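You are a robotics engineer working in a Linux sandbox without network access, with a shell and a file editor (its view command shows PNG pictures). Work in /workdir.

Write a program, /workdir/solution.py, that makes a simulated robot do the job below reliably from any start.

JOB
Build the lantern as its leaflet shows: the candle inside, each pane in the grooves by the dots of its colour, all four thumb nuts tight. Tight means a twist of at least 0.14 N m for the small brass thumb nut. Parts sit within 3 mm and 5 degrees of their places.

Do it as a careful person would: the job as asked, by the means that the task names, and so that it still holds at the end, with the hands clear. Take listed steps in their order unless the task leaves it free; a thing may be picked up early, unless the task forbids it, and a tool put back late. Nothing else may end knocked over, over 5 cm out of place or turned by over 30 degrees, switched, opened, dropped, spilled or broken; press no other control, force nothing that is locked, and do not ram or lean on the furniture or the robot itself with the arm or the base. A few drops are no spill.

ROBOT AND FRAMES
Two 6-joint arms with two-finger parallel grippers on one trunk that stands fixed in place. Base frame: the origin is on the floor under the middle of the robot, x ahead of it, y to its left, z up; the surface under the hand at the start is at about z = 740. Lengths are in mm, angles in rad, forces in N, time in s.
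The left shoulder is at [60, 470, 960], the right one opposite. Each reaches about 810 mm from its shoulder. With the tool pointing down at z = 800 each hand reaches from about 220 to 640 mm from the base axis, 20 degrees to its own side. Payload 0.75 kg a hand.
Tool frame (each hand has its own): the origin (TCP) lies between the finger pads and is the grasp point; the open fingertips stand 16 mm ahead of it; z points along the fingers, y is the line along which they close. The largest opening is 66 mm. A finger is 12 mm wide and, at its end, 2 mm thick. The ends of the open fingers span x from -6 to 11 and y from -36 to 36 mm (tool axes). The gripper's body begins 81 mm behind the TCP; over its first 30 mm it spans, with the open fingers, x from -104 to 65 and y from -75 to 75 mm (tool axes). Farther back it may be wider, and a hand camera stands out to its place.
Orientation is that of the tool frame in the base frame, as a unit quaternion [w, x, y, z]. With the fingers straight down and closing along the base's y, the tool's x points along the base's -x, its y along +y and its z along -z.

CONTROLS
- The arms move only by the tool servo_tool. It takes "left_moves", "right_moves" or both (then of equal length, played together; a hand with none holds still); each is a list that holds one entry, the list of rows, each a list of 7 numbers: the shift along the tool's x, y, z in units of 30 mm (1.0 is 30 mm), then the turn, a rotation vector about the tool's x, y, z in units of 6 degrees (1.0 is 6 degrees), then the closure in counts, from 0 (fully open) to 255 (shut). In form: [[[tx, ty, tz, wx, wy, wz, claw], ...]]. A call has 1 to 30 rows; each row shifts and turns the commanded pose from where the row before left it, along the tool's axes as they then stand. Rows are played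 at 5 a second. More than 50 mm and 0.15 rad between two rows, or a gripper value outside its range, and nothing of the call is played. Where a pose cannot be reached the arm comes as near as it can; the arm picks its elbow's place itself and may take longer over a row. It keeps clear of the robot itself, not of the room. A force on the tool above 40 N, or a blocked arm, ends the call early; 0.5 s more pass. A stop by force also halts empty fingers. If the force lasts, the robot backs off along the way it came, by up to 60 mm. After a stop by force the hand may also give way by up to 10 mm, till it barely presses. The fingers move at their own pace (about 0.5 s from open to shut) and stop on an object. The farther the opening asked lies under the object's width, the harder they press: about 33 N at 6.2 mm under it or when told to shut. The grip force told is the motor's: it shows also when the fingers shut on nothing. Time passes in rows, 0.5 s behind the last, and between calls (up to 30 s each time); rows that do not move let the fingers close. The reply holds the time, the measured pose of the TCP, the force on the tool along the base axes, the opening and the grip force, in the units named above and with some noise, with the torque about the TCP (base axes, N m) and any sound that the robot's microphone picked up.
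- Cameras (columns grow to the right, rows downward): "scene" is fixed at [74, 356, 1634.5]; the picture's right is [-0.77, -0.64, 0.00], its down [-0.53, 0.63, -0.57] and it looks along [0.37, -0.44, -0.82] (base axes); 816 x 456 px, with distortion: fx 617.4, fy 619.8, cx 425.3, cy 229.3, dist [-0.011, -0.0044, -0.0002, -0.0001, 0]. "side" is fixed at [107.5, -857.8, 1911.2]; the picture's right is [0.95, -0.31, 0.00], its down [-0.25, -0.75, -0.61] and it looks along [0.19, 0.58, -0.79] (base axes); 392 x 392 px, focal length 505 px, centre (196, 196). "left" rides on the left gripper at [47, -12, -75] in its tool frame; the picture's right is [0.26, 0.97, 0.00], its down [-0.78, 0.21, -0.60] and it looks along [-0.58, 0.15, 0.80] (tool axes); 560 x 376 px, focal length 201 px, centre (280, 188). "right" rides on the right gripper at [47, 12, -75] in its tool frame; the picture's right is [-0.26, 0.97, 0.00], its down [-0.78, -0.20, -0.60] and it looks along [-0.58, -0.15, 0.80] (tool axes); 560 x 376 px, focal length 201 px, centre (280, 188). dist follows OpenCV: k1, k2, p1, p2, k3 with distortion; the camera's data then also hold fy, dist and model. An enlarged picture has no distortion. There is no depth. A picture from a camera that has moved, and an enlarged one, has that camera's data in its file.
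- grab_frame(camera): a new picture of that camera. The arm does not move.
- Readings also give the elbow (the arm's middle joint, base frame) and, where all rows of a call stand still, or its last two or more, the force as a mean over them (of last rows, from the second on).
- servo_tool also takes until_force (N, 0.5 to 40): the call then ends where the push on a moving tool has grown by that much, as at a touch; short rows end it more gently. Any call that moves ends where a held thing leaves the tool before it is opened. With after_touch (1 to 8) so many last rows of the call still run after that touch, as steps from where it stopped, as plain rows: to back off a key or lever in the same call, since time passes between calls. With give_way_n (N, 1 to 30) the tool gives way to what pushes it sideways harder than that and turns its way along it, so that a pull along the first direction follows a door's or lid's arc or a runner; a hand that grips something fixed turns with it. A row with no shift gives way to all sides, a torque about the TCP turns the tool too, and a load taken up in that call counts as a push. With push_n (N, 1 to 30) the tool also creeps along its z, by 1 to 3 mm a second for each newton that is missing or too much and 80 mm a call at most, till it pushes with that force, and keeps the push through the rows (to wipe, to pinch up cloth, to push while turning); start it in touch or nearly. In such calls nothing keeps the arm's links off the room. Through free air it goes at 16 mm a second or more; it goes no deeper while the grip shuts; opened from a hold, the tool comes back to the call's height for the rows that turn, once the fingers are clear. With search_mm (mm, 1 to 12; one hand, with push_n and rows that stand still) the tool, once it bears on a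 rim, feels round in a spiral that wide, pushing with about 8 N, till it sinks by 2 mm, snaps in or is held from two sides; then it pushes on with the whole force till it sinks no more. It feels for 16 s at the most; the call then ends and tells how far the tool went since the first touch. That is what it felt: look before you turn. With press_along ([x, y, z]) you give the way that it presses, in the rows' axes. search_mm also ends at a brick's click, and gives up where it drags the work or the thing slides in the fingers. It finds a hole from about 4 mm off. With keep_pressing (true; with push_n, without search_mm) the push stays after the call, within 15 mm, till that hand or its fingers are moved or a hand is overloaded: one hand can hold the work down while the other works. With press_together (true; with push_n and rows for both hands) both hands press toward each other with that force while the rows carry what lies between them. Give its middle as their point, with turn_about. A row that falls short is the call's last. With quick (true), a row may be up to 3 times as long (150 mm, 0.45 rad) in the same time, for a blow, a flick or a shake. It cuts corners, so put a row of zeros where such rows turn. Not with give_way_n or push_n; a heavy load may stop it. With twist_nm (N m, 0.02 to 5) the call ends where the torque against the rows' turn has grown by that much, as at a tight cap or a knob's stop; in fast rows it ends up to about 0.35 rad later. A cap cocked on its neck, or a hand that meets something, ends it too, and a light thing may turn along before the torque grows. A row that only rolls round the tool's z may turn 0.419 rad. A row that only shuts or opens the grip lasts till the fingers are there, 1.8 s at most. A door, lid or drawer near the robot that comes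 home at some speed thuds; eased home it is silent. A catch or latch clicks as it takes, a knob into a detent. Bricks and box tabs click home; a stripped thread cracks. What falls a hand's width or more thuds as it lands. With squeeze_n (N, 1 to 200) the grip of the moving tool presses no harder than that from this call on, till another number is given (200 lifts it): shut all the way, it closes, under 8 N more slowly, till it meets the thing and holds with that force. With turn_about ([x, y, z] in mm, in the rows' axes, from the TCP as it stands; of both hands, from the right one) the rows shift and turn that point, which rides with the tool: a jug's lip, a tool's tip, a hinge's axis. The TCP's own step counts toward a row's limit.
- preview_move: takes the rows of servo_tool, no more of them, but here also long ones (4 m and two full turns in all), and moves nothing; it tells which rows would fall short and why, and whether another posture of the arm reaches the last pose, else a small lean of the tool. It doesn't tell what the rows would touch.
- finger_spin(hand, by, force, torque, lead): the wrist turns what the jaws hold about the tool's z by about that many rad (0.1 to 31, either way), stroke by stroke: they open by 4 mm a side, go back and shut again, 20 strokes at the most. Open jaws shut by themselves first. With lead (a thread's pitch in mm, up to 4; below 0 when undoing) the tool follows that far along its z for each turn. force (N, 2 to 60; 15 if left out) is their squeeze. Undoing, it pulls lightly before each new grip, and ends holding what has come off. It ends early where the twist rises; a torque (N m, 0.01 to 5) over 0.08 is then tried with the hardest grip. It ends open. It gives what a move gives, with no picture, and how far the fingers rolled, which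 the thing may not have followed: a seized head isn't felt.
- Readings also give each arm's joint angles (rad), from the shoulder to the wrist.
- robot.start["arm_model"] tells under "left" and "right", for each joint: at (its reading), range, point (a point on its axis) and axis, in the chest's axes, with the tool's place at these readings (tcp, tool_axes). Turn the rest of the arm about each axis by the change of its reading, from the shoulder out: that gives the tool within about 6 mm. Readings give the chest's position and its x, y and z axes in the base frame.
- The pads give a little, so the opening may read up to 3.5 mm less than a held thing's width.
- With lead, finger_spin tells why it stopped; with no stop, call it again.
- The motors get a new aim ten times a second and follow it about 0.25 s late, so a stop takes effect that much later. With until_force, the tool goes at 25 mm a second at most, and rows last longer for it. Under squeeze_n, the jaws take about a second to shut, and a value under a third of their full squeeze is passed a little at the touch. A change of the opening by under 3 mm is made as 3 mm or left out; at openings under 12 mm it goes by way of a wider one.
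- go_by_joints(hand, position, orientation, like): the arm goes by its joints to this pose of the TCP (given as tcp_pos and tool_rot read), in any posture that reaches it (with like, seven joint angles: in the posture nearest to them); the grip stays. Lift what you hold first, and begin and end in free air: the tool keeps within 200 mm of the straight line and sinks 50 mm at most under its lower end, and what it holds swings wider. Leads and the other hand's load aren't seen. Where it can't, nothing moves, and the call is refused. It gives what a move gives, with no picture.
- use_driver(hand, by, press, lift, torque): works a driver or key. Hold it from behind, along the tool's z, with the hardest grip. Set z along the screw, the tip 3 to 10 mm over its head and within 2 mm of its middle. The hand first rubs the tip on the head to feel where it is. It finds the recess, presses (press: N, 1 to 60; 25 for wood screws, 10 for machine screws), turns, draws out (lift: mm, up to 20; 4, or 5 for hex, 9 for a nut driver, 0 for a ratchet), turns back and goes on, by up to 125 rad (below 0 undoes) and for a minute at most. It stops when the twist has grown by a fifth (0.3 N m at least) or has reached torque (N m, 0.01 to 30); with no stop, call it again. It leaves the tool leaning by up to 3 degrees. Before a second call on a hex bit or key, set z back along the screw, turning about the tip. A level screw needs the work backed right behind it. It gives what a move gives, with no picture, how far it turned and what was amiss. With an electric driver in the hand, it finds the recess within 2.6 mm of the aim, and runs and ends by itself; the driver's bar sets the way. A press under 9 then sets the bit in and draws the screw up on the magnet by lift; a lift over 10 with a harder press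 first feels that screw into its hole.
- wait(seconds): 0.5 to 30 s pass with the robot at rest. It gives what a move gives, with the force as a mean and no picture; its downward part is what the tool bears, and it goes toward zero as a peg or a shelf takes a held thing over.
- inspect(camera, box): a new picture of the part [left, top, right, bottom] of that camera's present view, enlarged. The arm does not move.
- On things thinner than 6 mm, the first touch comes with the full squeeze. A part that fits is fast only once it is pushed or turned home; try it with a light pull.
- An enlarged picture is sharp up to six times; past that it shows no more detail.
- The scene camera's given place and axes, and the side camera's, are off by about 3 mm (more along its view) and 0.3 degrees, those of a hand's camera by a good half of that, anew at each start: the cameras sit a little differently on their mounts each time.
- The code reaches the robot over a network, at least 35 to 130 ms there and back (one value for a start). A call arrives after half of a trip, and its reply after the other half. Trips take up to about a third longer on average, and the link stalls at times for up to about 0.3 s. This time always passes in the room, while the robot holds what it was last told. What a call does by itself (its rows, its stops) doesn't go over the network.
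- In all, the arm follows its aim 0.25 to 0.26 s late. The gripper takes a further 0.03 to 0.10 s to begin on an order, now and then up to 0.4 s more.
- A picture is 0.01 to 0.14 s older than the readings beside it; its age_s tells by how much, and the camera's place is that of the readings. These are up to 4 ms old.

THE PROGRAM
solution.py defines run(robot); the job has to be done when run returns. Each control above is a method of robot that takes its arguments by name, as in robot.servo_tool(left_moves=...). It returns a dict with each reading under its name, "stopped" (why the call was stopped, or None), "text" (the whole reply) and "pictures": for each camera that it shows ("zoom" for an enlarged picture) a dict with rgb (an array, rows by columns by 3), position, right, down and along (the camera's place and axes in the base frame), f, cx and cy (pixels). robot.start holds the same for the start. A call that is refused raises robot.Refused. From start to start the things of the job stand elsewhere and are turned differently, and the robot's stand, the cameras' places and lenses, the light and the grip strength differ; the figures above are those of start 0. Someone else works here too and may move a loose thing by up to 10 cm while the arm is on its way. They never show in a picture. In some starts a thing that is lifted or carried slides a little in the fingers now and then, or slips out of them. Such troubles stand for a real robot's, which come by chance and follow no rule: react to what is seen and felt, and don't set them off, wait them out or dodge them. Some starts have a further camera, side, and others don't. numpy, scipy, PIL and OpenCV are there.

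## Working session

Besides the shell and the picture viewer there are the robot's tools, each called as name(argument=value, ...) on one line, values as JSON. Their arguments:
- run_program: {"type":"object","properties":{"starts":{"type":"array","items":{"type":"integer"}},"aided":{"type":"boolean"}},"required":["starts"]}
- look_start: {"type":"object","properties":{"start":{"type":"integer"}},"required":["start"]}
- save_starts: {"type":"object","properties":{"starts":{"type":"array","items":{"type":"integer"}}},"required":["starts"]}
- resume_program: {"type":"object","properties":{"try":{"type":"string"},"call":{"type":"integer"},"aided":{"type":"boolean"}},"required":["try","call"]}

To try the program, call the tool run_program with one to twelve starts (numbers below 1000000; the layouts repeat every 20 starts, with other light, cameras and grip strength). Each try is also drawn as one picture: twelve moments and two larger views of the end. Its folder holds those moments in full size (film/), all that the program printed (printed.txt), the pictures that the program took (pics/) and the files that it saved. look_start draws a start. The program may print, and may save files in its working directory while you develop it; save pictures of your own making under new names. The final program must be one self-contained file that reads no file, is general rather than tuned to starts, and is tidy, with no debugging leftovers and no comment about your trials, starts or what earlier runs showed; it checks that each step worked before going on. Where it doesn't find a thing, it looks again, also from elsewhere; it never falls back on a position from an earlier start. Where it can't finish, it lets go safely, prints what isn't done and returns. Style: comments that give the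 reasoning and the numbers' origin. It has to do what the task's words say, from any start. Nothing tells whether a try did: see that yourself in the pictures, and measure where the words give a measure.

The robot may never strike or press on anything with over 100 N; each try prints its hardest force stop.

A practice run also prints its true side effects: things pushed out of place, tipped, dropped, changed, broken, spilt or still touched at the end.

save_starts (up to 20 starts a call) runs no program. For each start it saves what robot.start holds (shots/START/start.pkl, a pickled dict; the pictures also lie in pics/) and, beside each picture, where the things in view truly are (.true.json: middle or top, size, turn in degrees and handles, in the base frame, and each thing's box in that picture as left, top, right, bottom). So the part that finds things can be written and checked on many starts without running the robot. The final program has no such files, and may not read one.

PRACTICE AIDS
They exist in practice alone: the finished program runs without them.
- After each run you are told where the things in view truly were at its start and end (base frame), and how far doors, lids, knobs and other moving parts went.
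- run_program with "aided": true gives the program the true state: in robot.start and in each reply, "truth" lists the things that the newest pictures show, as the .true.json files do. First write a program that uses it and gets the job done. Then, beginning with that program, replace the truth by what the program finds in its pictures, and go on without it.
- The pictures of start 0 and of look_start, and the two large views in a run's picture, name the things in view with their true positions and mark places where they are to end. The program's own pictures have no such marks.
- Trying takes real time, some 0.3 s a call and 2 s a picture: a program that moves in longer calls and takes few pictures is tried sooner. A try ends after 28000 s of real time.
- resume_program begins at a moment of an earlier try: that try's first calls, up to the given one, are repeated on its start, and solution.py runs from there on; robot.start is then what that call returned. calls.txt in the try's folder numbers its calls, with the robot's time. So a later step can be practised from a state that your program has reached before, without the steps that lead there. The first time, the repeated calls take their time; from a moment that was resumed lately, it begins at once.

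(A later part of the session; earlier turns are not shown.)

```bash
cd /workdir && cat src/p1_geometry.py src/p1b_kit.py
```

```text
import itertools
from dataclasses import dataclass

import cv2
import numpy as np
from scipy import ndimage
from scipy.optimize import least_squares
from scipy.spatial import ConvexHull
from scipy.spatial.transform import Rotation

# ----------------------------------------------------------------------------
# Poses are 4 x 4 matrices; lengths are in mm, angles in rad unless named deg.
# ----------------------------------------------------------------------------

UP = np.array([0.0, 0.0, 1.0])
POINTING_DOWN = np.diag([-1.0, 1.0, -1.0])


class Trouble(Exception):
    """A step did not work; the text says what was seen or felt."""


def turn(vector):
    return cv2.Rodrigues(np.asarray(vector, float))[0]


def turn_vector(matrix):
    return Rotation.from_matrix(matrix[:3, :3]).as_rotvec()


def about_z(angle):
    return turn(UP * angle)


def frame(position=(0, 0, 0), axes=None):
    pose = np.eye(4)
    pose[:3, 3] = position
    if axes is not None:
        pose[:3, :3] = axes
    return pose


def upright(x, y, z, yaw=0.0):
    return frame((x, y, z), about_z(yaw))


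def inverse(pose):
    return frame(-pose[:3, 3] @ pose[:3, :3], pose[:3, :3].T)


def apply(pose, points):
    return np.asarray(points, float) @ pose[:3, :3].T + pose[:3, 3]


def nudged(pose, step):
    """The pose shifted by step[:3] and turned by step[3:], in its own axes."""
    return pose @ frame(step[:3], turn(step[3:]))


def raised(pose, height):
    return frame(UP * height) @ pose


def yaw_of(pose):
    return np.arctan2(pose[1, 0], pose[0, 0])


def lean_of(pose):
    return np.arccos(np.clip(pose[2, 2], -1, 1))


def norm(vectors):
    return np.linalg.norm(vectors, axis=-1)


def unit(vectors):
    return vectors / np.maximum(norm(vectors), 1e-9)[..., None]


def bearing(vector):
    return np.arctan2(vector[1], vector[0])


def wrapped(angle, period=2 * np.pi):
    return (angle + period / 2) % period - period / 2


def angle_about(axis, a, b):
    """The turn about an axis that takes the direction of a to that of b."""
    return np.arctan2(axis @ np.cross(a, b), a @ b - (a @ axis) * (b @ axis))


def tool_axes(heading, tilt=0.0):
    """Fingers down, then tilted towards the heading; the camera trails."""
    return about_z(heading) @ turn((0, -tilt, 0)) @ POINTING_DOWN


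def between(a, b, share):
    axes = turn(turn_vector(b[:3, :3] @ a[:3, :3].T) * share) @ a[:3, :3]
    return frame(a[:3, 3] + share * (b[:3, 3] - a[:3, 3]), axes)


def corners(low, high):
    return np.array(list(itertools.product(*zip(low, high))), float)


def circle(radius, z=0.0, count=48):
    angles = np.arange(count) * 2 * np.pi / count
    return np.c_[radius * np.cos(angles), radius * np.sin(angles), np.full(count, z)]


def turned_shape(*rings):
    """Points on a round body from its (radius, height) pairs."""
    return np.vstack([circle(radius, z, 32) for radius, z in rings])


class Solid:
    """A convex body: the planes of its faces, and points along its edges."""

    def __init__(self, points):
        hull = ConvexHull(points)
        self.planes = np.unique(hull.equations.round(4), axis=0)
        edges = {tuple(sorted(pair)) for face in hull.simplices for pair in itertools.combinations(face, 2)}
        self.points = np.unique(np.vstack([
            np.linspace(points[a], points[b], int(norm(points[a] - points[b]) / 7) + 2)
            for a, b in edges]).round(1), axis=0)
        self.middle = self.points.mean(axis=0)
        self.radius = norm(self.points - self.middle).max()

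    def distance(self, points):
        """Never more than the true distance; below zero inside."""
        return (points @ self.planes[:, :3].T + self.planes[:, 3]).max(axis=-1)

    def hides(self, eye, points, margin):
        """Which of the points lie behind or in the body, seen from the eye."""
        start = self.planes[:, :3] @ eye + self.planes[:, 3] - margin
        rate = (points - eye) @ self.planes[:, :3].T + 1e-9
        enters = np.where(rate < 0, -start / rate, 0).max(axis=1)
        leaves = np.where(rate > 0, -start / rate, 1).min(axis=1)
        return np.maximum(enters, 0) < np.minimum(leaves, 1)


def gap_between(a, pose_a, b, pose_b):
    relative = inverse(pose_b) @ pose_a
    return min(b.distance(apply(relative, a.points)).min(),
               a.distance(apply(inverse(relative), b.points)).min())


# ----------------------------------------------------------------------------
# The kit, as measured in enlarged pictures
# ----------------------------------------------------------------------------

TABLE = 740.0
BASE_TOP = TABLE + 22
ROD_TOP = TABLE + 144
HOLDER_TOP = TABLE + 26
RODS = np.array([(47, 47, 0), (-47, 47, 0), (-47, -47, 0), (47, -47, 0)], float)
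SIDE_COLOURS = ("yellow", "blue", "green", "red")   # at the base's +x, +y, -x and -y
POST_LENGTH, PANE_HEIGHT, ROOF_PLATE = 108.0, 103.0, 10.0
POCKET = 4.0            # depth of those for the posts and the candle
POST_TOP = BASE_TOP - POCKET + POST_LENGTH
ROOF_TOP = POST_TOP + ROOF_PLATE
NUT_START = 4.0         # a nut meets its thread this far over the roof, six turns from its seat
PITCH = 0.7
TIGHT = 0.14            # N m, from the job


def four_ways(points):
    """The points, and the same turned by one, two and three right angles."""
    return np.vstack([np.asarray(points, float) @ about_z(k * np.pi / 2).T for k in range(4)])


def border_dots():
    """125 gold dots, evenly spread along a square of 126 mm with 3 mm corners."""
    straight, dots = 120, []
    quarter = straight + 1.5 * np.pi
    for k in range(125):
        side, way = divmod(k * 4 * quarter / 125, quarter)
        arc = max(way - straight, 0) / 3
        spot = (60 + 3 * np.cos(arc), min(way, straight) - 60 + 3 * np.sin(arc), 1.2)
        dots.append(about_z(side * np.pi / 2) @ spot)
    return dots


# A dot is (x, y, radius). SIDE_DOTS has the eight coloured ones of each side of the base.
SIDE_DOTS = four_ways([(35, 0, 5.2)] + [(55.5, 9.5 * k, 5 - 0.65 * abs(k))
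                                        for k in range(-3, 4)]).reshape(4, 8, 3)
BASE_DOTS = np.vstack([circle(25.5, 1.5, 28), *SIDE_DOTS, border_dots()])
TEAL_DOTS = circle(38, 6.3, 16)[1::2]
ROOF_DOTS = np.vstack([TEAL_DOTS] + [circle(out, radius, 8) for out, radius in
                                     ((23.6, 5.0), (36.2, 2.2), (41.6, 3.0), (47.2, 2.1))])
FLAT = (1, 1, 0)


def post_marks():
    """Edges inside a post's outline, as (point, direction, normal of the face it is on)."""
    marks = [((9, y, z), UP, (1, 0, 0)) for y in (-1.85, 1.85) for z in np.linspace(8, 100, 16)]
    marks += [(point, np.cross(UP, point), UP) for point in circle(2.9, POST_LENGTH - 1.3, 24)[:6]]
    return four_ways(np.reshape(marks, (-1, 3))).reshape(-1, 3, 3)


def block(x, y, bottom, top, at=(0, 0, 0)):
    """A box of the given half widths."""
    return Solid(corners((-x, -y, bottom), (x, y, top)) + at)


def drum(radius, bottom, top):
    return Solid(np.vstack([circle(radius * 1.04, z, 12) for z in (bottom, top)]))


@dataclass(eq=False)
class Kind:
    """A kind of part. It is measured by its painted dots if it has them, else by its outline."""
    name: str
    count: int
    level: float            # height of its frame's origin as it is laid out
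    period: float           # the turn after which it looks the same; 0 if it is round
    shape: np.ndarray       # points whose hull is its outline
    solids: list            # what the hands keep clear of
    cues: list              # colours, each with points of the part that show it
    score: float = 0.22     # least score of its cues, and least share of its outline that must show:
    share: float = 0.5      # each lies between what true parts and chance patterns reach
    width: float = 0.0      # where it is gripped
    hold: tuple = (0, 0)    # the height of the gripped point, and how far ahead of the TCP that lies
    holder: Solid = None    # the piece of holder that it stands in
    dots: np.ndarray = None
    marks: np.ndarray = None


def pane_kind(colour):
    return Kind(
        f"{colour} pane", 1, TABLE + 6, np.pi, width=3.0, hold=(93, 0),
        shape=np.vstack([corners((-41, -1.5, 2.5), (41, 1.5, 100.5)),
                         corners((-39.5, -1.2, 0), (39.5, 1.2, PANE_HEIGHT))]),
        solids=[block(41, 1.5, 0, PANE_HEIGHT)], holder=block(50, 25, -6, 20),
        cues=[(colour, [(x, 0, 100) for x in range(-38, 39, 19)]),
              (colour, [(x, 0, z) for x in (-37, 37) for z in (50, 70, 88)]),
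              ("no " + colour, [(x, 0, 110) for x in range(-44, 45, 22)] + [(-47, 0, 100), (47, 0, 100)])])


PANES = {colour: pane_kind(colour) for colour in SIDE_COLOURS}
# The frames of the base and the roof lie in their painted faces, all others at the part's foot.
BASE = Kind(
    "base", 1, BASE_TOP, 2 * np.pi, width=5.0, hold=(45, 4), dots=BASE_DOTS,
    shape=corners((-66, -66, -22), (66, 66, 0)),
    solids=[block(66, 66, -22, 0)] + [block(2.5, 2.5, 0, ROD_TOP - BASE_TOP, rod) for rod in RODS],
    cues=[*zip(SIDE_COLOURS, SIDE_DOTS * FLAT), ("black", four_ways([(10, 10, 0), (38, 22, 0)]))])
ROOF = Kind(
    "roof", 1, TABLE + ROOF_PLATE, np.pi / 2, score=0.12, width=24.0, hold=(8, 12), dots=ROOF_DOTS,
    shape=corners((-66, -66, -ROOF_PLATE), (66, 66, 0)),
    solids=[block(66, 66, -ROOF_PLATE, 0), drum(12, 0, 28)],
    cues=[("teal", np.vstack([TEAL_DOTS * 0.88, TEAL_DOTS * 1.12]) * FLAT),
          ("black", four_ways([(56, 56, 0), (56, 38, 0), (38, 56, 0)]))])
POST = Kind(
    "post", 4, TABLE + 6, np.pi / 2, share=0.6, width=18.0, hold=(78, 0), marks=post_marks(),
    shape=np.vstack([corners((-9, -9, 2.5), (9, 9, 105.5)), corners((-8.3, -8.3, 0), (8.3, 8.3, POST_LENGTH))]),
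    solids=[block(9, 9, 0, POST_LENGTH)], holder=block(33, 33, -6, 20),
    cues=[("brown", four_ways([(6, 6, 106)])), ("brown", four_ways([(6, 6, 26), (6, 6, 66)])),
          ("no brown", four_ways([(15, 9, 112), (15, -9, 112)])), ("no brown", four_ways([(17, 12, 21), (17, -12, 21)]))])
NUT = Kind(
    "nut", 4, TABLE, 0, score=0.58, share=0.3, width=20.0, hold=(5.5, 13),
    shape=turned_shape((9.9, 0), (9.9, 10.7), (7.5, 13.3), (4.5, 15.2), (1, 16)),
    solids=[drum(10, 0, 16)],
    cues=[("brass", np.vstack([circle(7, 8, 8), circle(3, 8, 4)])), *[("no brass", circle(17, 8, 12))] * 2])
CANDLE = Kind(
    "candle", 1, TABLE, 0, score=0.55, share=0.38, width=38.0, hold=(13, 12),
    shape=turned_shape((19, 0), (19, 23.3), (18.3, 24)),
    solids=[drum(19, 0, 23), block(4, 4, 23, 42)],
    cues=[("white", circle(15, 22, 12)), *[("no white", circle(31, 14, 12))] * 2])
# Of the leaflet only the foot's line is looked for. The sheet leans back by over 25 degrees.
LEAFLET = Kind(
    "leaflet", 1, TABLE, 2 * np.pi, score=0.55, shape=None,
    solids=[Solid(np.vstack([corners((0, -350, 0), (200, 350, 0)), corners((130, -350, 280), (200, 350, 280))]))],
    cues=[("white", [(2, y, 5) for y in range(-120, 121, 20)]),
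          ("no white", [(-5, y, 0) for y in range(-120, 121, 20)]),
          ("white", [(x, y, 2.5 * x) for x in (15, 30) for y in (-100, 0, 100)])])
KINDS = [ROOF, *PANES.values(), POST, CANDLE, NUT, LEAFLET]     # what is looked for beside the base


# ----------------------------------------------------------------------------
# The gripper, in the tool's frame, as seen by the other hand's camera
# ----------------------------------------------------------------------------

FINGER = Solid(np.vstack([corners((-6, 0, 16), (9, 2, 16)), corners((-29, 3, -45), (29, 29, -45)),
                          corners((-22, 3, -73), (22, 29, -73))]))
PALM = [Solid(corners(low, high)) for low, high in (
    ((-25, -78, -97), (25, 78, -73)),       # rail
    ((20, -26, -93), (66, 26, -70)),        # camera
    ((-120, -32, -140), (30, 32, -96)),     # motor and rear bracket
    ((-45, -45, -240), (45, 45, -140)))]    # wrist
HAND_POINTS = np.vstack([solid.points for solid in PALM] + [FINGER.points + (0, 26, 0), FINGER.points - (0, 55, 0)])
# The plate that the arms stand on, and their feet, as preview_move reports them.
TRUNK = [block(180, 650, 700, 836), block(167, 110, 836, 900, (0, 470, 0)), block(167, 110, 836, 900, (0, -470, 0))]
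MIRRORED = np.diag([1.0, -1, 1, 1])


def fingers_at(tool, opening):
    return [(FINGER, tool @ side @ frame((0, opening / 2, 0))) for side in (np.eye(4), MIRRORED)]
```

```bash
cd /workdir && cat src/p2_view.py
```

```text
# ----------------------------------------------------------------------------
# Pictures
# ----------------------------------------------------------------------------

def camera_pose(picture):
    axes = np.array([picture["right"], picture["down"], picture["along"]]).T
    return frame(picture["position"], Rotation.from_matrix(axes).as_matrix())


class View:
    """A picture with the pose of its camera and, for a hand's, the state of that arm."""

    def __init__(self, picture, camera, arm=None):
        self.rgb, self.camera, self.f = picture["rgb"], camera, picture["f"]
        # The given centre counts from a pixel's corner, OpenCV from its middle.
        self.lens = np.array([[self.f, 0, picture["cx"] - 0.5],
                              [0, picture.get("fy", self.f), picture["cy"] - 0.5], [0, 0, 1]])
        self.size = np.array(self.rgb.shape[1::-1])
        self.side = arm and arm.side
        if arm:
            self.q, self.tool, self.width = arm.q.copy(), arm.pose, arm.width

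    def project(self, points):
        seen = apply(inverse(self.camera), points) @ self.lens.T
        return seen[..., :2] / np.maximum(seen[..., 2:], 1.0)

    def shows(self, pixels, border=0):
        return ((pixels > border) & (pixels < self.size - 1 - border)).all(axis=-1)

    def sees(self, points, others=()):
        """Which points are in the picture and hidden by neither the fingers nor the other solids."""
        seen = self.shows(self.project(points), 4)
        for solid, pose in [*(fingers_at(self.tool, self.width) if self.side else ()), *others]:
            back = inverse(pose)
            seen &= ~solid.hides(apply(back, self.camera[:3, 3]), apply(back, points), 1.0)
        return seen

    def scale_at(self, point):
        """Pixels a mm."""
        return self.f / max(apply(inverse(self.camera), point)[2], 1.0)

    def box_round(self, points, margin):
        """The box to enlarge so that the points fill the picture; None for all of it."""
        pixels = np.clip(self.project(points), 0, self.size)
        low, high = pixels.min(axis=0), pixels.max(axis=0)
        share = max(((high - low) / self.size).max() * margin, 1 / 6)   # sharp up to six times
        if share > 0.92:
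            return None
        half = self.size * share / 2
        middle = np.clip((low + high) / 2, half, self.size - half)
        return [int(round(v)) for v in np.r_[middle - half, middle + half]]

    def plan(self, plane, half, scale, image=None):
        """The picture as it lies on a plane's x and y, and the map from there back to pixels."""
        to_mm = np.array([[1 / scale, 0, -half], [0, 1 / scale, -half], [0, 0, 1]])
        back = self.lens @ (inverse(self.camera) @ plane)[:3, [0, 1, 3]] @ to_mm
        count = int(2 * half * scale) + 1
        flat = cv2.warpPerspective(self.rgb if image is None else image, back, (count, count),
                                   flags=cv2.WARP_INVERSE_MAP | cv2.INTER_LINEAR)
        grid = np.arange(count)
        flat[back[2, 0] * grid + back[2, 1] * grid[:, None] + back[2, 2] < 10] = 0   # behind the lens
        return flat, back


def colour_map(rgb, colour):
    """How clearly each pixel has a named colour, from 0 to 1.

    Hues are ratios of the channels, with room for the cameras' colour casts.
    Brightness is taken against the lit table, as the exposure varies.
    """
    r, g, b = np.moveaxis(rgb.astype(np.float32) + 8, -1, 0)
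    wood = (r > 1.1 * g) & (r < 1.6 * g) & (b < 0.7 * g) & (b > 0.45 * g) & (r > 90)
    light = np.maximum(r, g) / (np.percentile(r[wood], 60) if wood.mean() > 0.03 else 160)
    tests = {
        "red": lambda: [(r - 1.9 * np.maximum(g, b)) / r * 3, (r - 40) / 10],
        "green": lambda: [(g - 1.25 * np.maximum(r, b)) / g * 4],
        "blue": lambda: [(b - 1.35 * np.maximum(r, g)) / b * 4],
        "yellow": lambda: [(g - 2.4 * b) / g * 4, (g / r - 0.68) * 15],
        "teal": lambda: [(np.minimum(g, b) - 1.4 * r) / g * 5],
        "brass": lambda: [(g * g / (r * b) - 1.45) * 4, (r / g - 0.85) * 10],
        "white": lambda: [(b / np.maximum(r, g) - 0.6) * 8, (light - 0.5) * 8],
        "black": lambda: [(0.42 - light) * 10, (b / r - 0.6) * 6],
        "brown": lambda: [(0.6 - light) * 8, (r / g - 1.08) * 12],
    }[colour]()
    return np.prod(np.clip(tests, 0, 1), axis=0, dtype=np.float32)


def spot(kind, view, middle, half, yaws=None, count=1):
    """Where within a level square a picture shows the cues of a kind: [(score, pose)].

    The score is the product of the cues' shares, so every cue has to be there.
    """
    scale = float(np.clip(50 / half, 0.4, 1))
    shown = np.ones(view.rgb.shape[:2], np.float32)
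    for solid, pose in fingers_at(view.tool, view.width) if view.side else ():
        cv2.fillConvexPoly(shown, cv2.convexHull(view.project(apply(pose, solid.points)).astype(np.int32)), 0)
    blur = 0.6 / scale * view.scale_at(middle)
    maps = []
    for colour, _ in kind.cues:
        there = colour_map(view.rgb, colour.split()[-1])
        maps.append(cv2.GaussianBlur((1 - there if colour.startswith("no ") else there) * shown, (0, 0), blur))
    if yaws is None:
        yaws = np.arange(0, kind.period or 0.01, 0.3 if kind is POST else 0.06)
    scores = []
    for yaw in yaws:
        stand = upright(*middle, yaw)
        means = [np.mean([view.plan(frame(point), half, scale, image)[0] for point in apply(stand, points)], axis=0)
                 for image, (_, points) in zip(maps, kind.cues)]
        scores.append(np.prod(means, axis=0))
    best, turned, found = np.max(scores, axis=0), np.argmax(scores, axis=0), []
    for _ in range(count):
        row, column = np.unravel_index(best.argmax(), best.shape)
        x, y = np.array([column, row]) / scale - half + middle[:2]
        found.append((float(best[row, column]), upright(x, y, middle[2], yaws[turned[row, column]])))
        cv2.circle(best, (int(column), int(row)), int(19 * scale), 0, -1)
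    return found


def draw_dots(dots, half, scale):
    """Dots as a picture to match."""
    count = int(2 * half * scale) + 1
    image = np.zeros((count, count), np.uint8)
    for x, y, radius in dots:
        centre = np.round((np.array([x, y]) + half) * scale * 16).astype(int)
        cv2.circle(image, tuple(centre), int(radius * scale * 16), 255, -1, cv2.LINE_AA, 4)
    return image.astype(np.float32) / 255


def peak_shift(a, b, c):
    """Where the top of a parabola through three neighbours lies."""
    return 0.5 * (a - c) / np.minimum(a - 2 * b + c, -1e-9)


def match_dots(view, pose, dots, chosen, search):
    """Find the chosen painted dots within so many mm of where the pose puts them."""
    half, scale = 78, 4
    flat, back = view.plan(pose, half, scale, view.rgb.max(axis=2).astype(np.float32))
    blur = max(0.7, 0.6 * scale / view.scale_at(pose[:3, 3]))
    model = cv2.GaussianBlur(draw_dots(dots, half, scale), (0, 0), blur)
    points, pixels, m = [], [], int(search * scale)
    for x, y, radius in dots[chosen]:
        place = (np.array([x, y]) + half) * scale
        (u, v), w = place.round().astype(int), int((radius + 1.3) * scale)
        score = cv2.matchTemplate(flat[v - w - m:v + w + m + 1, u - w - m:u + w + m + 1],
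                                  model[v - w:v + w + 1, u - w:u + w + 1], cv2.TM_CCOEFF_NORMED)
        row, column = np.unravel_index(score.argmax(), score.shape)
        if score[row, column] > 0.8 and 0 < min(row, column) and max(row, column) < 2 * m:
            place += [column - m + peak_shift(*score[row, column - 1:column + 2]),
                      row - m + peak_shift(*score[row - 1:row + 2, column])]
            pixel = back @ [*place, 1]
            points.append((x, y, 0))
            pixels.append(pixel[:2] / pixel[2])
    return np.reshape(points, (-1, 3)), np.reshape(pixels, (-1, 2))


def fit_dots(view, pose, dots, least=25):
    """The pose of a painted face from its dots: (pose, points, pixels), or None.

    The large dots go first, as the small ones stand too close for a wide search.
    """
    for search, smallest in ((4.5, 2.9), (3, 2.9), (2, 1.4), (1.5, 0), (1, 0)):
        points, pixels = match_dots(view, pose, dots, dots[:, 2] > smallest, search)
        if len(points) < 6:
            return None
        fit = least_squares(lambda step: (view.project(apply(nudged(pose, step), points)) - pixels).ravel(),
                            np.zeros(6), loss="soft_l1", f_scale=0.3, x_scale=[1, 1, 1, .01, .01, .01])
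        pose = nudged(pose, fit.x)
    good = norm(fit.fun.reshape(-1, 2)) < 0.7
    return (pose, points[good], pixels[good]) if good.sum() >= least else None


def outline(view, pose, kind, others, count=160):
    """Visible points on a part's outline and marks, in its own frame, and their normals in the picture."""
    shape = kind.shape
    pixels = view.project(apply(pose, shape))
    first = cv2.convexHull(pixels.astype(np.float32), returnPoints=False)[:, 0]
    second = np.roll(first, -1)
    sides = pixels[second] - pixels[first]
    ends = np.r_[0, np.cumsum(norm(sides))]
    side, share = np.divmod(np.interp((np.arange(count) + 0.5) / count * ends[-1], ends, range(len(ends))), 1)
    side = side.astype(int)
    points = shape[first[side]] + share[:, None] * (shape[second[side]] - shape[first[side]])
    along = sides[side]
    if kind.marks is not None:
        at, way, face = kind.marks.transpose(1, 0, 2)
        facing = (unit(apply(inverse(pose), view.camera[:3, 3]) - at) * face).sum(axis=1) > 0.15
        at, way = at[facing], way[facing]
        points = np.vstack([points, at])
        along = np.vstack([along, view.project(apply(pose, at + 0.1 * way)) - view.project(apply(pose, at))])
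    seen = view.sees(apply(pose, points), others)
    return points[seen], (unit(along)[:, ::-1] * (1, -1))[seen]


def edge_maps(view):
    """For 12 directions, how clearly the colour changes along it at each pixel.

    A value of 1 is a few times the picture's own grain and wood texture.
    """
    image = cv2.GaussianBlur(np.sqrt(view.rgb.astype(np.float32)), (0, 0), 1.2)
    dx, dy = cv2.Sobel(image, -1, 1, 0), cv2.Sobel(image, -1, 0, 1)
    xx, xy, yy = (dx * dx).sum(axis=2), (dx * dy).sum(axis=2), (dy * dy).sum(axis=2)
    grain = 3 * np.sqrt(np.median(xx + yy)) + 0.2
    angles = np.arange(12) * np.pi / 12
    along = np.array([np.sqrt(np.maximum(c * c * xx + 2 * c * s * xy + s * s * yy, 0))
                      for c, s in zip(np.cos(angles), np.sin(angles))], np.float32)
    return np.maximum(along - np.roll(along, 6, axis=0), 0) / np.float32(grain)


def direction_of(normals):
    return np.round(np.arctan2(normals[:, 1], normals[:, 0]) * 12 / np.pi).astype(int) % 12


def fit_outline(view, pose, kind, spread, pivot=None, others=()):
    """Fit a part's outline to the picture's edges: (pose, share of the outline that was found).

    spread tells how far the pose may be off, as shifts and turns in the axes
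    of the pivot, which is the part's own frame if left out. A random search
    that narrows in three rounds comes first, then least squares.
    """
    pivot = pose if pivot is None else pivot
    held, spread, maps = inverse(pivot) @ pose, np.maximum(spread, 1e-6), edge_maps(view)
    scale, chance = view.scale_at(apply(pose, kind.shape.mean(axis=0))), np.random.default_rng(0)
    best = np.zeros((1, 6))
    for count, wide, blur in ((8000, 1, 0.8), (3000, 0.25, 0.45), (2000, 0.08, 0.25)):
        points, normals = outline(view, nudged(pivot, best[0]) @ held, kind, others)
        if len(points) < 25:
            return pose, 0.0
        soft = np.array([cv2.GaussianBlur(m / (m + 1), (0, 0), max(blur * scale, 0.7)) for m in maps])
        soft[:, [0, -1]] = soft[:, :, [0, -1]] = 0
        steps = best[np.arange(count) % len(best)] + chance.normal(size=(count, 6)) * spread * wide
        moved = apply(held, points) @ Rotation.from_rotvec(steps[:, 3:]).inv().as_matrix() + steps[:, None, :3]
        pixels = np.clip(view.project(apply(pivot, moved)).round(), 0, view.size - 1).astype(int)
        score = soft[direction_of(normals), pixels[..., 1], pixels[..., 0]].mean(axis=1)
        best = steps[np.argsort(-score * (1 - 0.01 * norm(steps / spread) ** 2))[:40]]
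    step = best[0]
    for reach in (0.8, 0.5, 0.3):
        points, normals = outline(view, nudged(pivot, step) @ held, kind, others)
        if len(points) < 25:
            return pose, 0.0
        pixels = view.project(apply(nudged(pivot, step) @ held, points))
        offsets = np.linspace(-1, 1, 21) * max(reach * scale, 2)
        across = pixels[:, None] + normals[:, None] * offsets[:, None]
        layers = np.broadcast_to(direction_of(normals)[:, None], across.shape[:2])
        profile = ndimage.map_coordinates(maps, [layers, across[..., 1], across[..., 0]], order=1)
        top = profile.argmax(axis=1)
        strength = profile.max(axis=1) * (top % 20 > 0)
        edges, weight = pixels + normals * offsets[top, None], np.sqrt(strength / (strength + 1))

        def misses(trial):
            off = ((view.project(apply(nudged(pivot, trial) @ held, points)) - edges) * normals).sum(axis=1)
            return np.r_[off * weight, trial / spread]

        fit = least_squares(misses, step, loss="soft_l1", x_scale=spread)
        step = fit.x
    found = (abs(fit.fun[:-6]) < max(0.25 * scale, 1) * weight) & (strength > 0.4)
    return nudged(pivot, step) @ held, found.mean()
```

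```bash
cd /workdir && cat src/p3_arm.py src/p4_calibrate.py
```

```text
# ----------------------------------------------------------------------------
# The arms
# ----------------------------------------------------------------------------

JOINTS = [0, 1, 3, 4, 5, 6]     # the readings list a third joint that never moves
FULL_OPENING = 66.0
WRIST_TO_TCP = 200.0
# A joint that has slid stops this far off its aim (reading less aim), first
# when it turned forwards, then backwards. These are only starting values; each
# arm learns its own. The shoulder's are for a wrist 450 mm out.
USUAL_LAG = np.array([[-4, 1, -2, -3, -3, -5], [4, 41, 12, 3, 3, 5]]) * 1e-3
# A sticking joint lands about this far from where it is sent.
LANDING_SCATTER = np.array([1.2, 3.0, 2.5, 3.5, 3.5, 3.5]) * 1e-3
JOINT_SETS = [list(s) for n in range(1, 7) for s in itertools.combinations(range(6), n)]


class Arm:
    """One arm: its calibrated model, and moves that allow for its friction.

    q holds the motors' angles as read, aim those last ordered. The true pose
    follows from q, the joints' zero errors and how the shoulder sits on the trunk.
    """

    def __init__(self, robot, side):
        self.robot, self.side = robot, side
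        self.sign = 1 if side == "left" else -1
        model = robot.start["arm_model"][side]
        chest = np.array(robot.start["chest position"]).round()
        self.rest = np.array(model["at"])[JOINTS]
        self.limits = np.array(model["range"])[JOINTS]
        self.pivots = np.array(model["point"])[JOINTS] + chest
        self.axes = unit(np.array(model["axis"])[JOINTS])
        axes = Rotation.from_matrix(np.array(model["tool_axes"]).T).as_matrix()
        self.rest_pose = frame(np.array(model["tcp"]) + chest, axes)
        self.given_mount = inverse(self.rest_pose) @ camera_pose(robot.start["pictures"][side])
        self.errors = np.zeros(18)  # six each for the joints' zeros, the shoulder and the camera's mount
        self.lag = USUAL_LAG.copy()
        self.q = self.rest.copy()
        self.aim, self.aim_known = self.rest.copy(), False
        self.opening = FULL_OPENING
        self.thing = None           # what it holds
        self.read(robot.start)

    # --- model ---

    def chain(self, q):
        """The tool's pose by the maker's model, and its Jacobian."""
        pose, axes, pivots = np.eye(4), [], []
        for axis, pivot, angle in zip(self.axes, self.pivots, q - self.rest):
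            axes.append(pose[:3, :3] @ axis)
            pivots.append(apply(pose, pivot))
            rotation = turn(axis * angle)
            pose = pose @ frame(pivot - rotation @ pivot, rotation)
        pose = pose @ self.rest_pose
        return pose, np.vstack([np.cross(axes, pose[:3, 3] - np.array(pivots)).T, np.array(axes).T])

    @property
    def seat(self):
        return nudged(frame(self.pivots[1]), self.errors[6:12]) @ frame(-self.pivots[1])

    def pose_at(self, q):
        return self.seat @ self.chain(q + self.errors[:6])[0]

    @property
    def pose(self):
        return self.pose_at(self.q)

    @property
    def mount(self):
        return nudged(self.given_mount, self.errors[12:])

    @property
    def shoulder(self):
        return self.pivots[1] + self.errors[6:9]

    def angles_for(self, pose, bend=None, stretch=596.0):
        """Motor angles for a true pose, or None where it is out of reach.

        bend is the sign of the wrist's pitch. The stretched arm is 606 mm
        long from shoulder to wrist; close to that it can't be steered. Within
        120 mm of the waist's axis the wrist would meet the arm's own foot.
        """
        bend = bend or np.sign(self.q[4])
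        shoulder, elbow, wrist = self.pivots[1], self.pivots[2], self.pivots[4]
        change = inverse(self.seat) @ pose @ inverse(self.rest_pose)
        goal = apply(change, wrist) - shoulder
        upper, fore = elbow - shoulder, wrist - elbow
        if norm(goal) > stretch or norm(goal[:2]) < 120:
            return None
        d = np.zeros(6)
        d[0] = angle_about(self.axes[0], wrist - shoulder, goal)
        cosine = (goal @ goal - upper @ upper - fore @ fore) / (2 * norm(upper) * norm(fore))
        d[2] = np.arccos(cosine) - angle_about(self.axes[2], upper, fore)
        swing, fold = turn(self.axes[0] * d[0]), turn(self.axes[2] * d[2])
        d[1] = angle_about(self.axes[1], upper + fold @ fore, swing.T @ goal)
        left_over = (swing @ turn(self.axes[1] * d[1]) @ fold).T @ change[:3, :3]
        roll, pitch, spin = self.axes[3:]
        along = left_over @ spin
        d[4] = (bend * np.arccos(np.clip(roll @ along, -1, 1))
                - angle_about(pitch, roll, spin))
        d[3] = angle_about(roll, turn(pitch * d[4]) @ spin, along)
        d[5] = turn_vector((turn(roll * d[3]) @ turn(pitch * d[4])).T @ left_over) @ spin
        q = wrapped(self.rest + d - self.errors[:6])
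        inside = (q > self.limits[:, 0] + 0.08) & (q < self.limits[:, 1] - 0.08)
        # With a straight wrist the two roll joints line up and can't be told apart.
        return q if inside.all() and abs(q[4]) > 0.2 and not self.meets_trunk(q, pose) else None

    def meets_trunk(self, q, pose):
        """Whether the hand would touch the robot's own stand: truly, or as the uncalibrated robot reckons."""
        if pose[0, 3] > 450 or pose[2, 3] > 1000:
            return False
        points = np.vstack([apply(pose, HAND_POINTS), apply(self.chain(q)[0], HAND_POINTS)])
        points = points[points[:, 0] < 190]
        return len(points) > 0 and min(solid.distance(points).min() for solid in TRUNK) < 3

    def angles_read(self, pose, near, turn_noise):
        """Motor angles from a reported pose, which is finer than the joint readings."""
        weight = np.r_[np.full(3, 1 / 0.05), np.full(3, 1 / turn_noise)]
        q = near.copy()
        for _ in range(3):
            now, jacobian = self.chain(q)
            miss = np.r_[pose[:3, 3] - now[:3, 3], turn_vector(pose[:3, :3] @ now[:3, :3].T)]
            q += np.linalg.lstsq(np.vstack([jacobian * weight[:, None], np.eye(6) / 0.002]),
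                                 np.r_[miss * weight, (near - q) / 0.002], rcond=None)[0]
        return q

    # --- talking to the robot ---

    def read(self, reply):
        w, x, y, z = reply[self.side + "_tool_rot"]
        pose = frame(reply[self.side + "_tcp_pos"], Rotation.from_quat([x, y, z, w]).as_matrix())
        self.q = self.angles_read(pose, np.array(reply[self.side + "_joint angles"])[JOINTS], 8e-4)
        self.width = reply[self.side + "_gripper_width"]
        self.reply = reply
        return reply

    def send(self, aims, **options):
        """Play motor aims, one a row, split where a step is too long for a row."""
        rows, last = [], self.chain(self.aim)[0]
        for aim in aims:
            step = inverse(last) @ self.chain(aim)[0]
            parts = int(max(norm(step[:3, 3]) / 44, norm(turn_vector(step)) / 0.137)) + 1
            for k in range(1, parts + 1):
                pose = self.chain(self.aim + (aim - self.aim) * k / parts)[0]
                step, last = inverse(last) @ pose, pose
                rows.append(np.r_[step[:3, 3], turn_vector(step)])
            self.aim = aim
        for first in range(0, len(rows), 30):
            if stop := self.play(rows[first:first + 30], **options):
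                raise Trouble(f"the {self.side} arm's move ended early: {stop}")

    def play(self, rows, **options):
        """Play rows with the present opening; tells why they were stopped, if they were."""
        closure = 255 * (1 - self.opening / FULL_OPENING)
        moves = [[float(value) for value in (*row[:3] / 30, *row[3:] / np.radians(6), closure)] for row in rows]
        stop = self.read(self.robot.servo_tool(**{self.side + "_moves": [moves]}, **options))["stopped"]
        if stop:    # the robot then aims at about where the tool is
            self.aim, self.aim_known = self.q.copy(), False
        return stop

    def roll(self, angle, row=0.4, **options):
        """Turn the last joint alone, in rows of the given length; tells why it was stopped, if it was."""
        count = int(np.ceil(abs(angle) / row))
        self.aim = self.aim + np.eye(6)[5] * angle
        return self.play([np.eye(6)[5] * angle / count] * count, **options)

    def easy_aim(self, q):
        """The aim that neither pushes nor pulls, so that friction holds every joint where it is."""
        return q - self.lag.mean(axis=0) * self.load(q)

    def relax(self):
        self.send([self.easy_aim(self.q)] * 2)

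    def go_by_joints(self, q):
        """A free-air move that may change the wrist's posture; it also makes the aim known."""
        aim = self.easy_aim(q)
        pose = self.chain(aim)[0]
        x, y, z, w = map(float, Rotation.from_matrix(pose[:3, :3]).as_quat())
        self.read(self.robot.go_by_joints(
            hand=self.side, position=[float(v) for v in pose[:3, 3]], orientation=[w, x, y, z],
            like=[float(v) for v in np.insert(aim, 2, 0)]))
        self.aim, self.aim_known = (self.q.copy(), False) if self.reply["stopped"] else (aim, True)

    # --- moves ---

    def load(self, q):
        """The shoulder's sag and friction grow with how far out the hand is."""
        out = norm((self.chain(q)[0][:3, 3] - self.pivots[1])[:2])
        return np.array([1, out / 450, 1, 1, 1, 1])

    def follow(self, path, learn=True, **options):
        """Run along motor angles, leading each joint by the lag of its direction."""
        if path is None or any(q is None for q in path):
            raise Trouble(f"the {self.side} arm can't reach that far")
        aims, aim, at = [], self.easy_aim(self.q), self.q.copy()
        backwards, moved = np.zeros(6, int), np.zeros(6, bool)
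        for q in path:
            moves = abs(q - at) > 0.002
            backwards[moves] = (q < at)[moves]
            lead = self.lag[backwards, range(6)] * self.load(q)
            moved |= moves
            at[moves] = q[moves]
            aim = np.where(moved, q - lead, aim)
            aims.append(aim)
        before = self.q
        self.send(aims, **options)
        if learn:
            self.learn(moved & (abs(self.q - before) > 0.003), backwards, 0.5)

    def learn(self, joints, backwards, rate):
        seen = (self.q - self.aim) / self.load(self.q)
        for j in np.flatnonzero(joints):
            self.lag[backwards[j], j] += rate * (seen[j] - self.lag[backwards[j], j])

    def line_to(self, goal, speed=150.0, start=None, bend=None):
        """Motor angles along a straight line, eased at both ends; None if out of reach."""
        start = self.pose if start is None else start
        rows = max(norm(goal[:3, 3] - start[:3, 3]) / (speed / 5),
                   norm(turn_vector(goal[:3, :3] @ start[:3, :3].T)) / 0.11)
        path = [self.angles_for(between(start, goal, share), bend, 603) for share in eased(rows)]
        return path if is_smooth(path) else None

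    def move(self, goal, speed=150.0, **options):
        path = self.line_to(goal, speed)
        if path is None:
            raise Trouble(f"the {self.side} arm can't reach {goal[:3, 3].round()}")
        self.follow(path + path[-1:], **options)

    def swing(self, a, b, speed=220.0):
        """Motor angles along an even turn of all joints."""
        way = norm(self.pose_at(b)[:3, 3] - self.pose_at(a)[:3, 3])
        rows = max(way / (speed / 5), abs(b - a)[:5].max() / 0.12, abs(b - a)[5] / 0.135)
        return [a + share * (b - a) for share in eased(rows)]

    def swing_to(self, q):
        self.follow(self.swing(self.q, q) + [q])

    def column(self, pose, shift, bend, row=32):
        """Motor angles from a pose along a mostly upward shift, drawn in where the arm is too short."""
        path = []
        for share in [0, *eased(norm(shift) / row)] if norm(shift) > 1 else [0]:
            step = frame(share * shift) @ pose
            wrist = apply(step, (0, 0, -WRIST_TO_TCP)) - self.shoulder
            too_far = max(norm(wrist[:2]) - np.sqrt(601 ** 2 - wrist[2] ** 2), 0)
            path.append(self.angles_for(frame(-unit(wrist * FLAT) * too_far) @ step, bend, 603))
        return path if is_smooth(path) else None

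    def miss(self, goal, tip):
        """How far a point riding with the tool, and the tool's turn, are from the goal."""
        pose = self.pose
        return np.r_[apply(goal, tip) - apply(pose, tip),
                     turn_vector(goal[:3, :3] @ pose[:3, :3].T)]

    def trim(self, goal, tip=(0, 0, 0), across=1.0, height=1.5, lean_deg=0.8, yaw_deg=0.8, tries=14):
        """Bring the tip within the given tolerances of its goal; tells whether it got there.

        Every joint that is moved lands a little off, so each try moves just
        the set of joints that promises the smallest miss; friction holds the rest.
        """
        weight = 1 / np.r_[across, across, height, np.radians([lean_deg, lean_deg, yaw_deg])]
        for _ in range(tries):
            miss = self.miss(goal, tip) * weight
            if max(norm(miss[:2]), abs(miss[2]), norm(miss[3:5]), abs(miss[5])) < 1:
                return True
            pose, jacobian = self.chain(self.q + self.errors[:6])
            jacobian[:3] += np.cross(jacobian[3:].T, pose[:3, :3] @ tip).T
            jacobian *= weight[:, None]
            scatter = (norm(jacobian.T) * LANDING_SCATTER) ** 2
            options = []
            for joints in JOINT_SETS:
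                columns = jacobian[:, joints]
                step = np.linalg.solve(columns.T @ columns + np.eye(len(joints)) * 50, columns.T @ miss)
                cost = norm(miss - columns @ step) ** 2 + 0.5 * scatter[joints].sum()
                options.append((cost, joints, step))
            _, joints, step = min(options, key=lambda option: option[0])
            change = np.zeros(6)
            change[joints] = step
            self.creep(change)
        return False

    def creep(self, change):
        """One small step of some joints. One that still sticks is led harder next time."""
        moves, backwards, before = change != 0, (change < 0).astype(int), self.q
        lead = self.lag[backwards, range(6)] * self.load(self.q)
        aim = np.where(moves, self.q + change - lead, self.easy_aim(self.q))
        self.send([aim, aim])
        slid = (self.q - before) * np.sign(change) > 0.001
        self.learn(moves & slid, backwards, 0.6)
        for j in np.flatnonzero(moves & ~slid):
            self.lag[backwards[j], j] -= np.sign(change[j]) * np.clip(abs(change[j]), 0.002, 0.006)

    def set_fingers(self, opening, squeeze=200):
        self.opening = opening
        self.send([self.aim] * (2 if squeeze == 200 else 5), squeeze_n=squeeze)

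    # --- camera ---

    def look(self, points=None, margin=1.15):
        """A picture from the hand, enlarged to take in the given points."""
        given = self.robot.start["pictures"][self.side]
        box = None
        if points is not None:
            box = View(given, self.pose @ self.mount).box_round(points, margin)
        if box is None:
            picture = self.robot.grab_frame(camera=self.side)["pictures"][self.side]
        else:
            picture = self.robot.inspect(camera=self.side, box=box)["pictures"]["zoom"]
        self.q = self.angles_read(camera_pose(picture) @ inverse(self.given_mount), self.q, 1e-4)
        return View(picture, self.pose @ self.mount, self)


def is_smooth(path):
    return all(q is not None for q in path) and not (abs(np.diff(path, axis=0)) > 0.6).any()


def eased(rows):
    """Shares of a way for about so many full-speed rows, with a soft start and end."""
    count = int(np.ceil(rows)) + (2 if rows > 2 else 0) or 1
    speeds = np.minimum(np.minimum(np.arange(count) + 1, count - np.arange(count)), 3)
    return np.cumsum(speeds) / speeds.sum()


# ----------------------------------------------------------------------------
# Finding the base, and calibrating the arms on its dots
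# ----------------------------------------------------------------------------

def settle_on_rows(view, pose):
    """Correct a rough pose of the base by the middles of its coloured dots.

    An uncalibrated camera sees the base tilted by some degrees, which is
    more than the match of single dots can bridge.
    """
    half, scale = 80, 2
    for _ in range(2):
        flat, back = view.plan(pose, half, scale)
        points, pixels = [], []
        for side, colour in enumerate(SIDE_COLOURS):
            found = colour_map(flat, colour)
            for group in np.split(SIDE_DOTS[side], [1]):
                mask = cv2.GaussianBlur(draw_dots(group, half, scale), (0, 0), 1.5)
                score = cv2.matchTemplate(np.pad(found, 16), mask, cv2.TM_CCORR) / mask.sum()
                row, column = np.unravel_index(score.argmax(), score.shape)
                if score[row, column] > 0.15:
                    x, y = group[len(group) // 2][:2]
                    pixel = back @ [(x + half) * scale + column - 16, (y + half) * scale + row - 16, 1]
                    points.append((x, y, 0))
                    pixels.append(pixel[:2] / pixel[2])
        if len(points) >= 5:
            pose = nudged(pose, least_squares(
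                lambda step: np.r_[(view.project(apply(nudged(pose, step), points)) - pixels).ravel(),
                                   step[2] / 15, step[3:5] / 0.06],
                np.zeros(6), loss="soft_l1", x_scale=[1, 1, 1, .01, .01, .01]).x)
    return pose


def sight_base(view, guess, search=0):
    """The base's pose in a view, with the dots that gave it; None if it isn't there."""
    if search:
        guess = settle_on_rows(view, spot(BASE, view, guess[:3, 3], search)[0][1])
    return fit_dots(view, guess, BASE_DOTS, least=40)


# Spread of the errors before calibration: the joints' zeros, the shoulder's
# shift and turn, and the camera's shift and turn on its mount.
ERROR_SPREAD = np.repeat([0.05, 0.05, 8.0, 0.01, 1.8, 0.003], 3)
# How well one sighting gives the camera's pose (mm and rad), the arm's own unsteadiness included.
SIGHTING_NOISE = np.r_[np.full(3, 0.25), np.full(3, 0.001)]


def sighting_miss(arm, q, seen, base):
    """How far the base as seen from the camera lies from where it stands."""
    miss = inverse(base) @ arm.pose_at(q) @ arm.mount @ seen
    return np.r_[miss[:3, 3], turn_vector(miss)] / SIGHTING_NOISE


def calibrate(arms, sightings, stands):
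    """Fit the arms' errors and the base's stands to all sightings; returns the stands.

    A sighting is (arm, q, the base in the camera's frame, number of its stand).
    """
    def unpack(x):
        for k, arm in enumerate(arms):
            arm.errors = x[18 * k:18 * k + 18].copy()
        return [upright(a, b, BASE_TOP, yaw) for a, b, yaw in x[18 * len(arms):].reshape(-1, 3)]

    def misses(x):
        bases = unpack(x)
        return np.concatenate([sighting_miss(arm, q, seen, bases[k]) for arm, q, seen, k in sightings]
                              + [arm.errors / ERROR_SPREAD for arm in arms])

    start = np.concatenate([arm.errors for arm in arms] + [[*s[:2, 3], yaw_of(s)] for s in stands])
    return unpack(least_squares(misses, start, x_scale="jac", loss="soft_l1", f_scale=3, max_nfev=30).x)


def calibration_poses(arm, base, count):
    """Motor angles that show the base in as different postures as possible.

    The hand stays 90 mm over the rods and on the robot's side of the base,
    well away from the leaflet behind it.
    """
    chance, middle, candidates = np.random.default_rng(0), base[:3, 3], []
    given = arm.robot.start["pictures"][arm.side]
    for _ in range(4000):
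        place = middle + (chance.uniform(-240, -20), arm.sign * chance.uniform(-40, 300), 0)
        place[2] = chance.uniform(ROD_TOP + 90, ROD_TOP + 170)
        way = middle - place
        tilt = np.clip(np.arctan2(norm(way[:2]), -way[2]) - chance.uniform(0.1, 0.6), 0, 0.8)
        axes = tool_axes(bearing(way) + chance.uniform(-0.5, 0.5), tilt) @ about_z(chance.uniform(-2, 2))
        pose = frame(place, axes)
        # The fingers begin about 170 rows down in the picture.
        pixels = View(given, pose @ arm.mount).project(apply(base, RODS * 1.35))
        if (place[0] < 200 or norm(way) > 370 or pixels.min() < 15
                or pixels[:, 0].max() > 545 or pixels[:, 1].max() > 185):
            continue
        q = arm.angles_for(pose, 1, 590)
        if q is not None and q[4] > 0.5 and abs(q[3]) < 1.2:
            candidates.append(q)
        if len(candidates) == 60:
            break
    if len(candidates) < count:
        raise Trouble(f"the {arm.side} hand can't get a view of the base")

    def information(q):
        seen, errors, rows = inverse(arm.pose_at(q) @ arm.mount) @ base, arm.errors, []
        for step in np.diag(ERROR_SPREAD * 1e-3):
            arm.errors = errors + step
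            rows.append(sighting_miss(arm, q, seen, base) * 1e3)
        arm.errors = errors
        return np.array(rows) @ np.array(rows).T

    gains, known, chosen = [information(q) for q in candidates], np.eye(18), []
    for _ in range(count):
        k = max(range(len(gains)), key=lambda k: np.linalg.slogdet(known + gains[k])[1])
        known = known + gains.pop(k)
        chosen.append(candidates.pop(k))
    # The steepest view goes first: it is the one that the uncalibrated arm spoils least.
    steepest = max(chosen + candidates, key=lambda q: unit((arm.pose_at(q) @ arm.mount)[:3, 3] - middle)[2])
    return [steepest] + sorted(chosen, key=lambda q: q[5])
```

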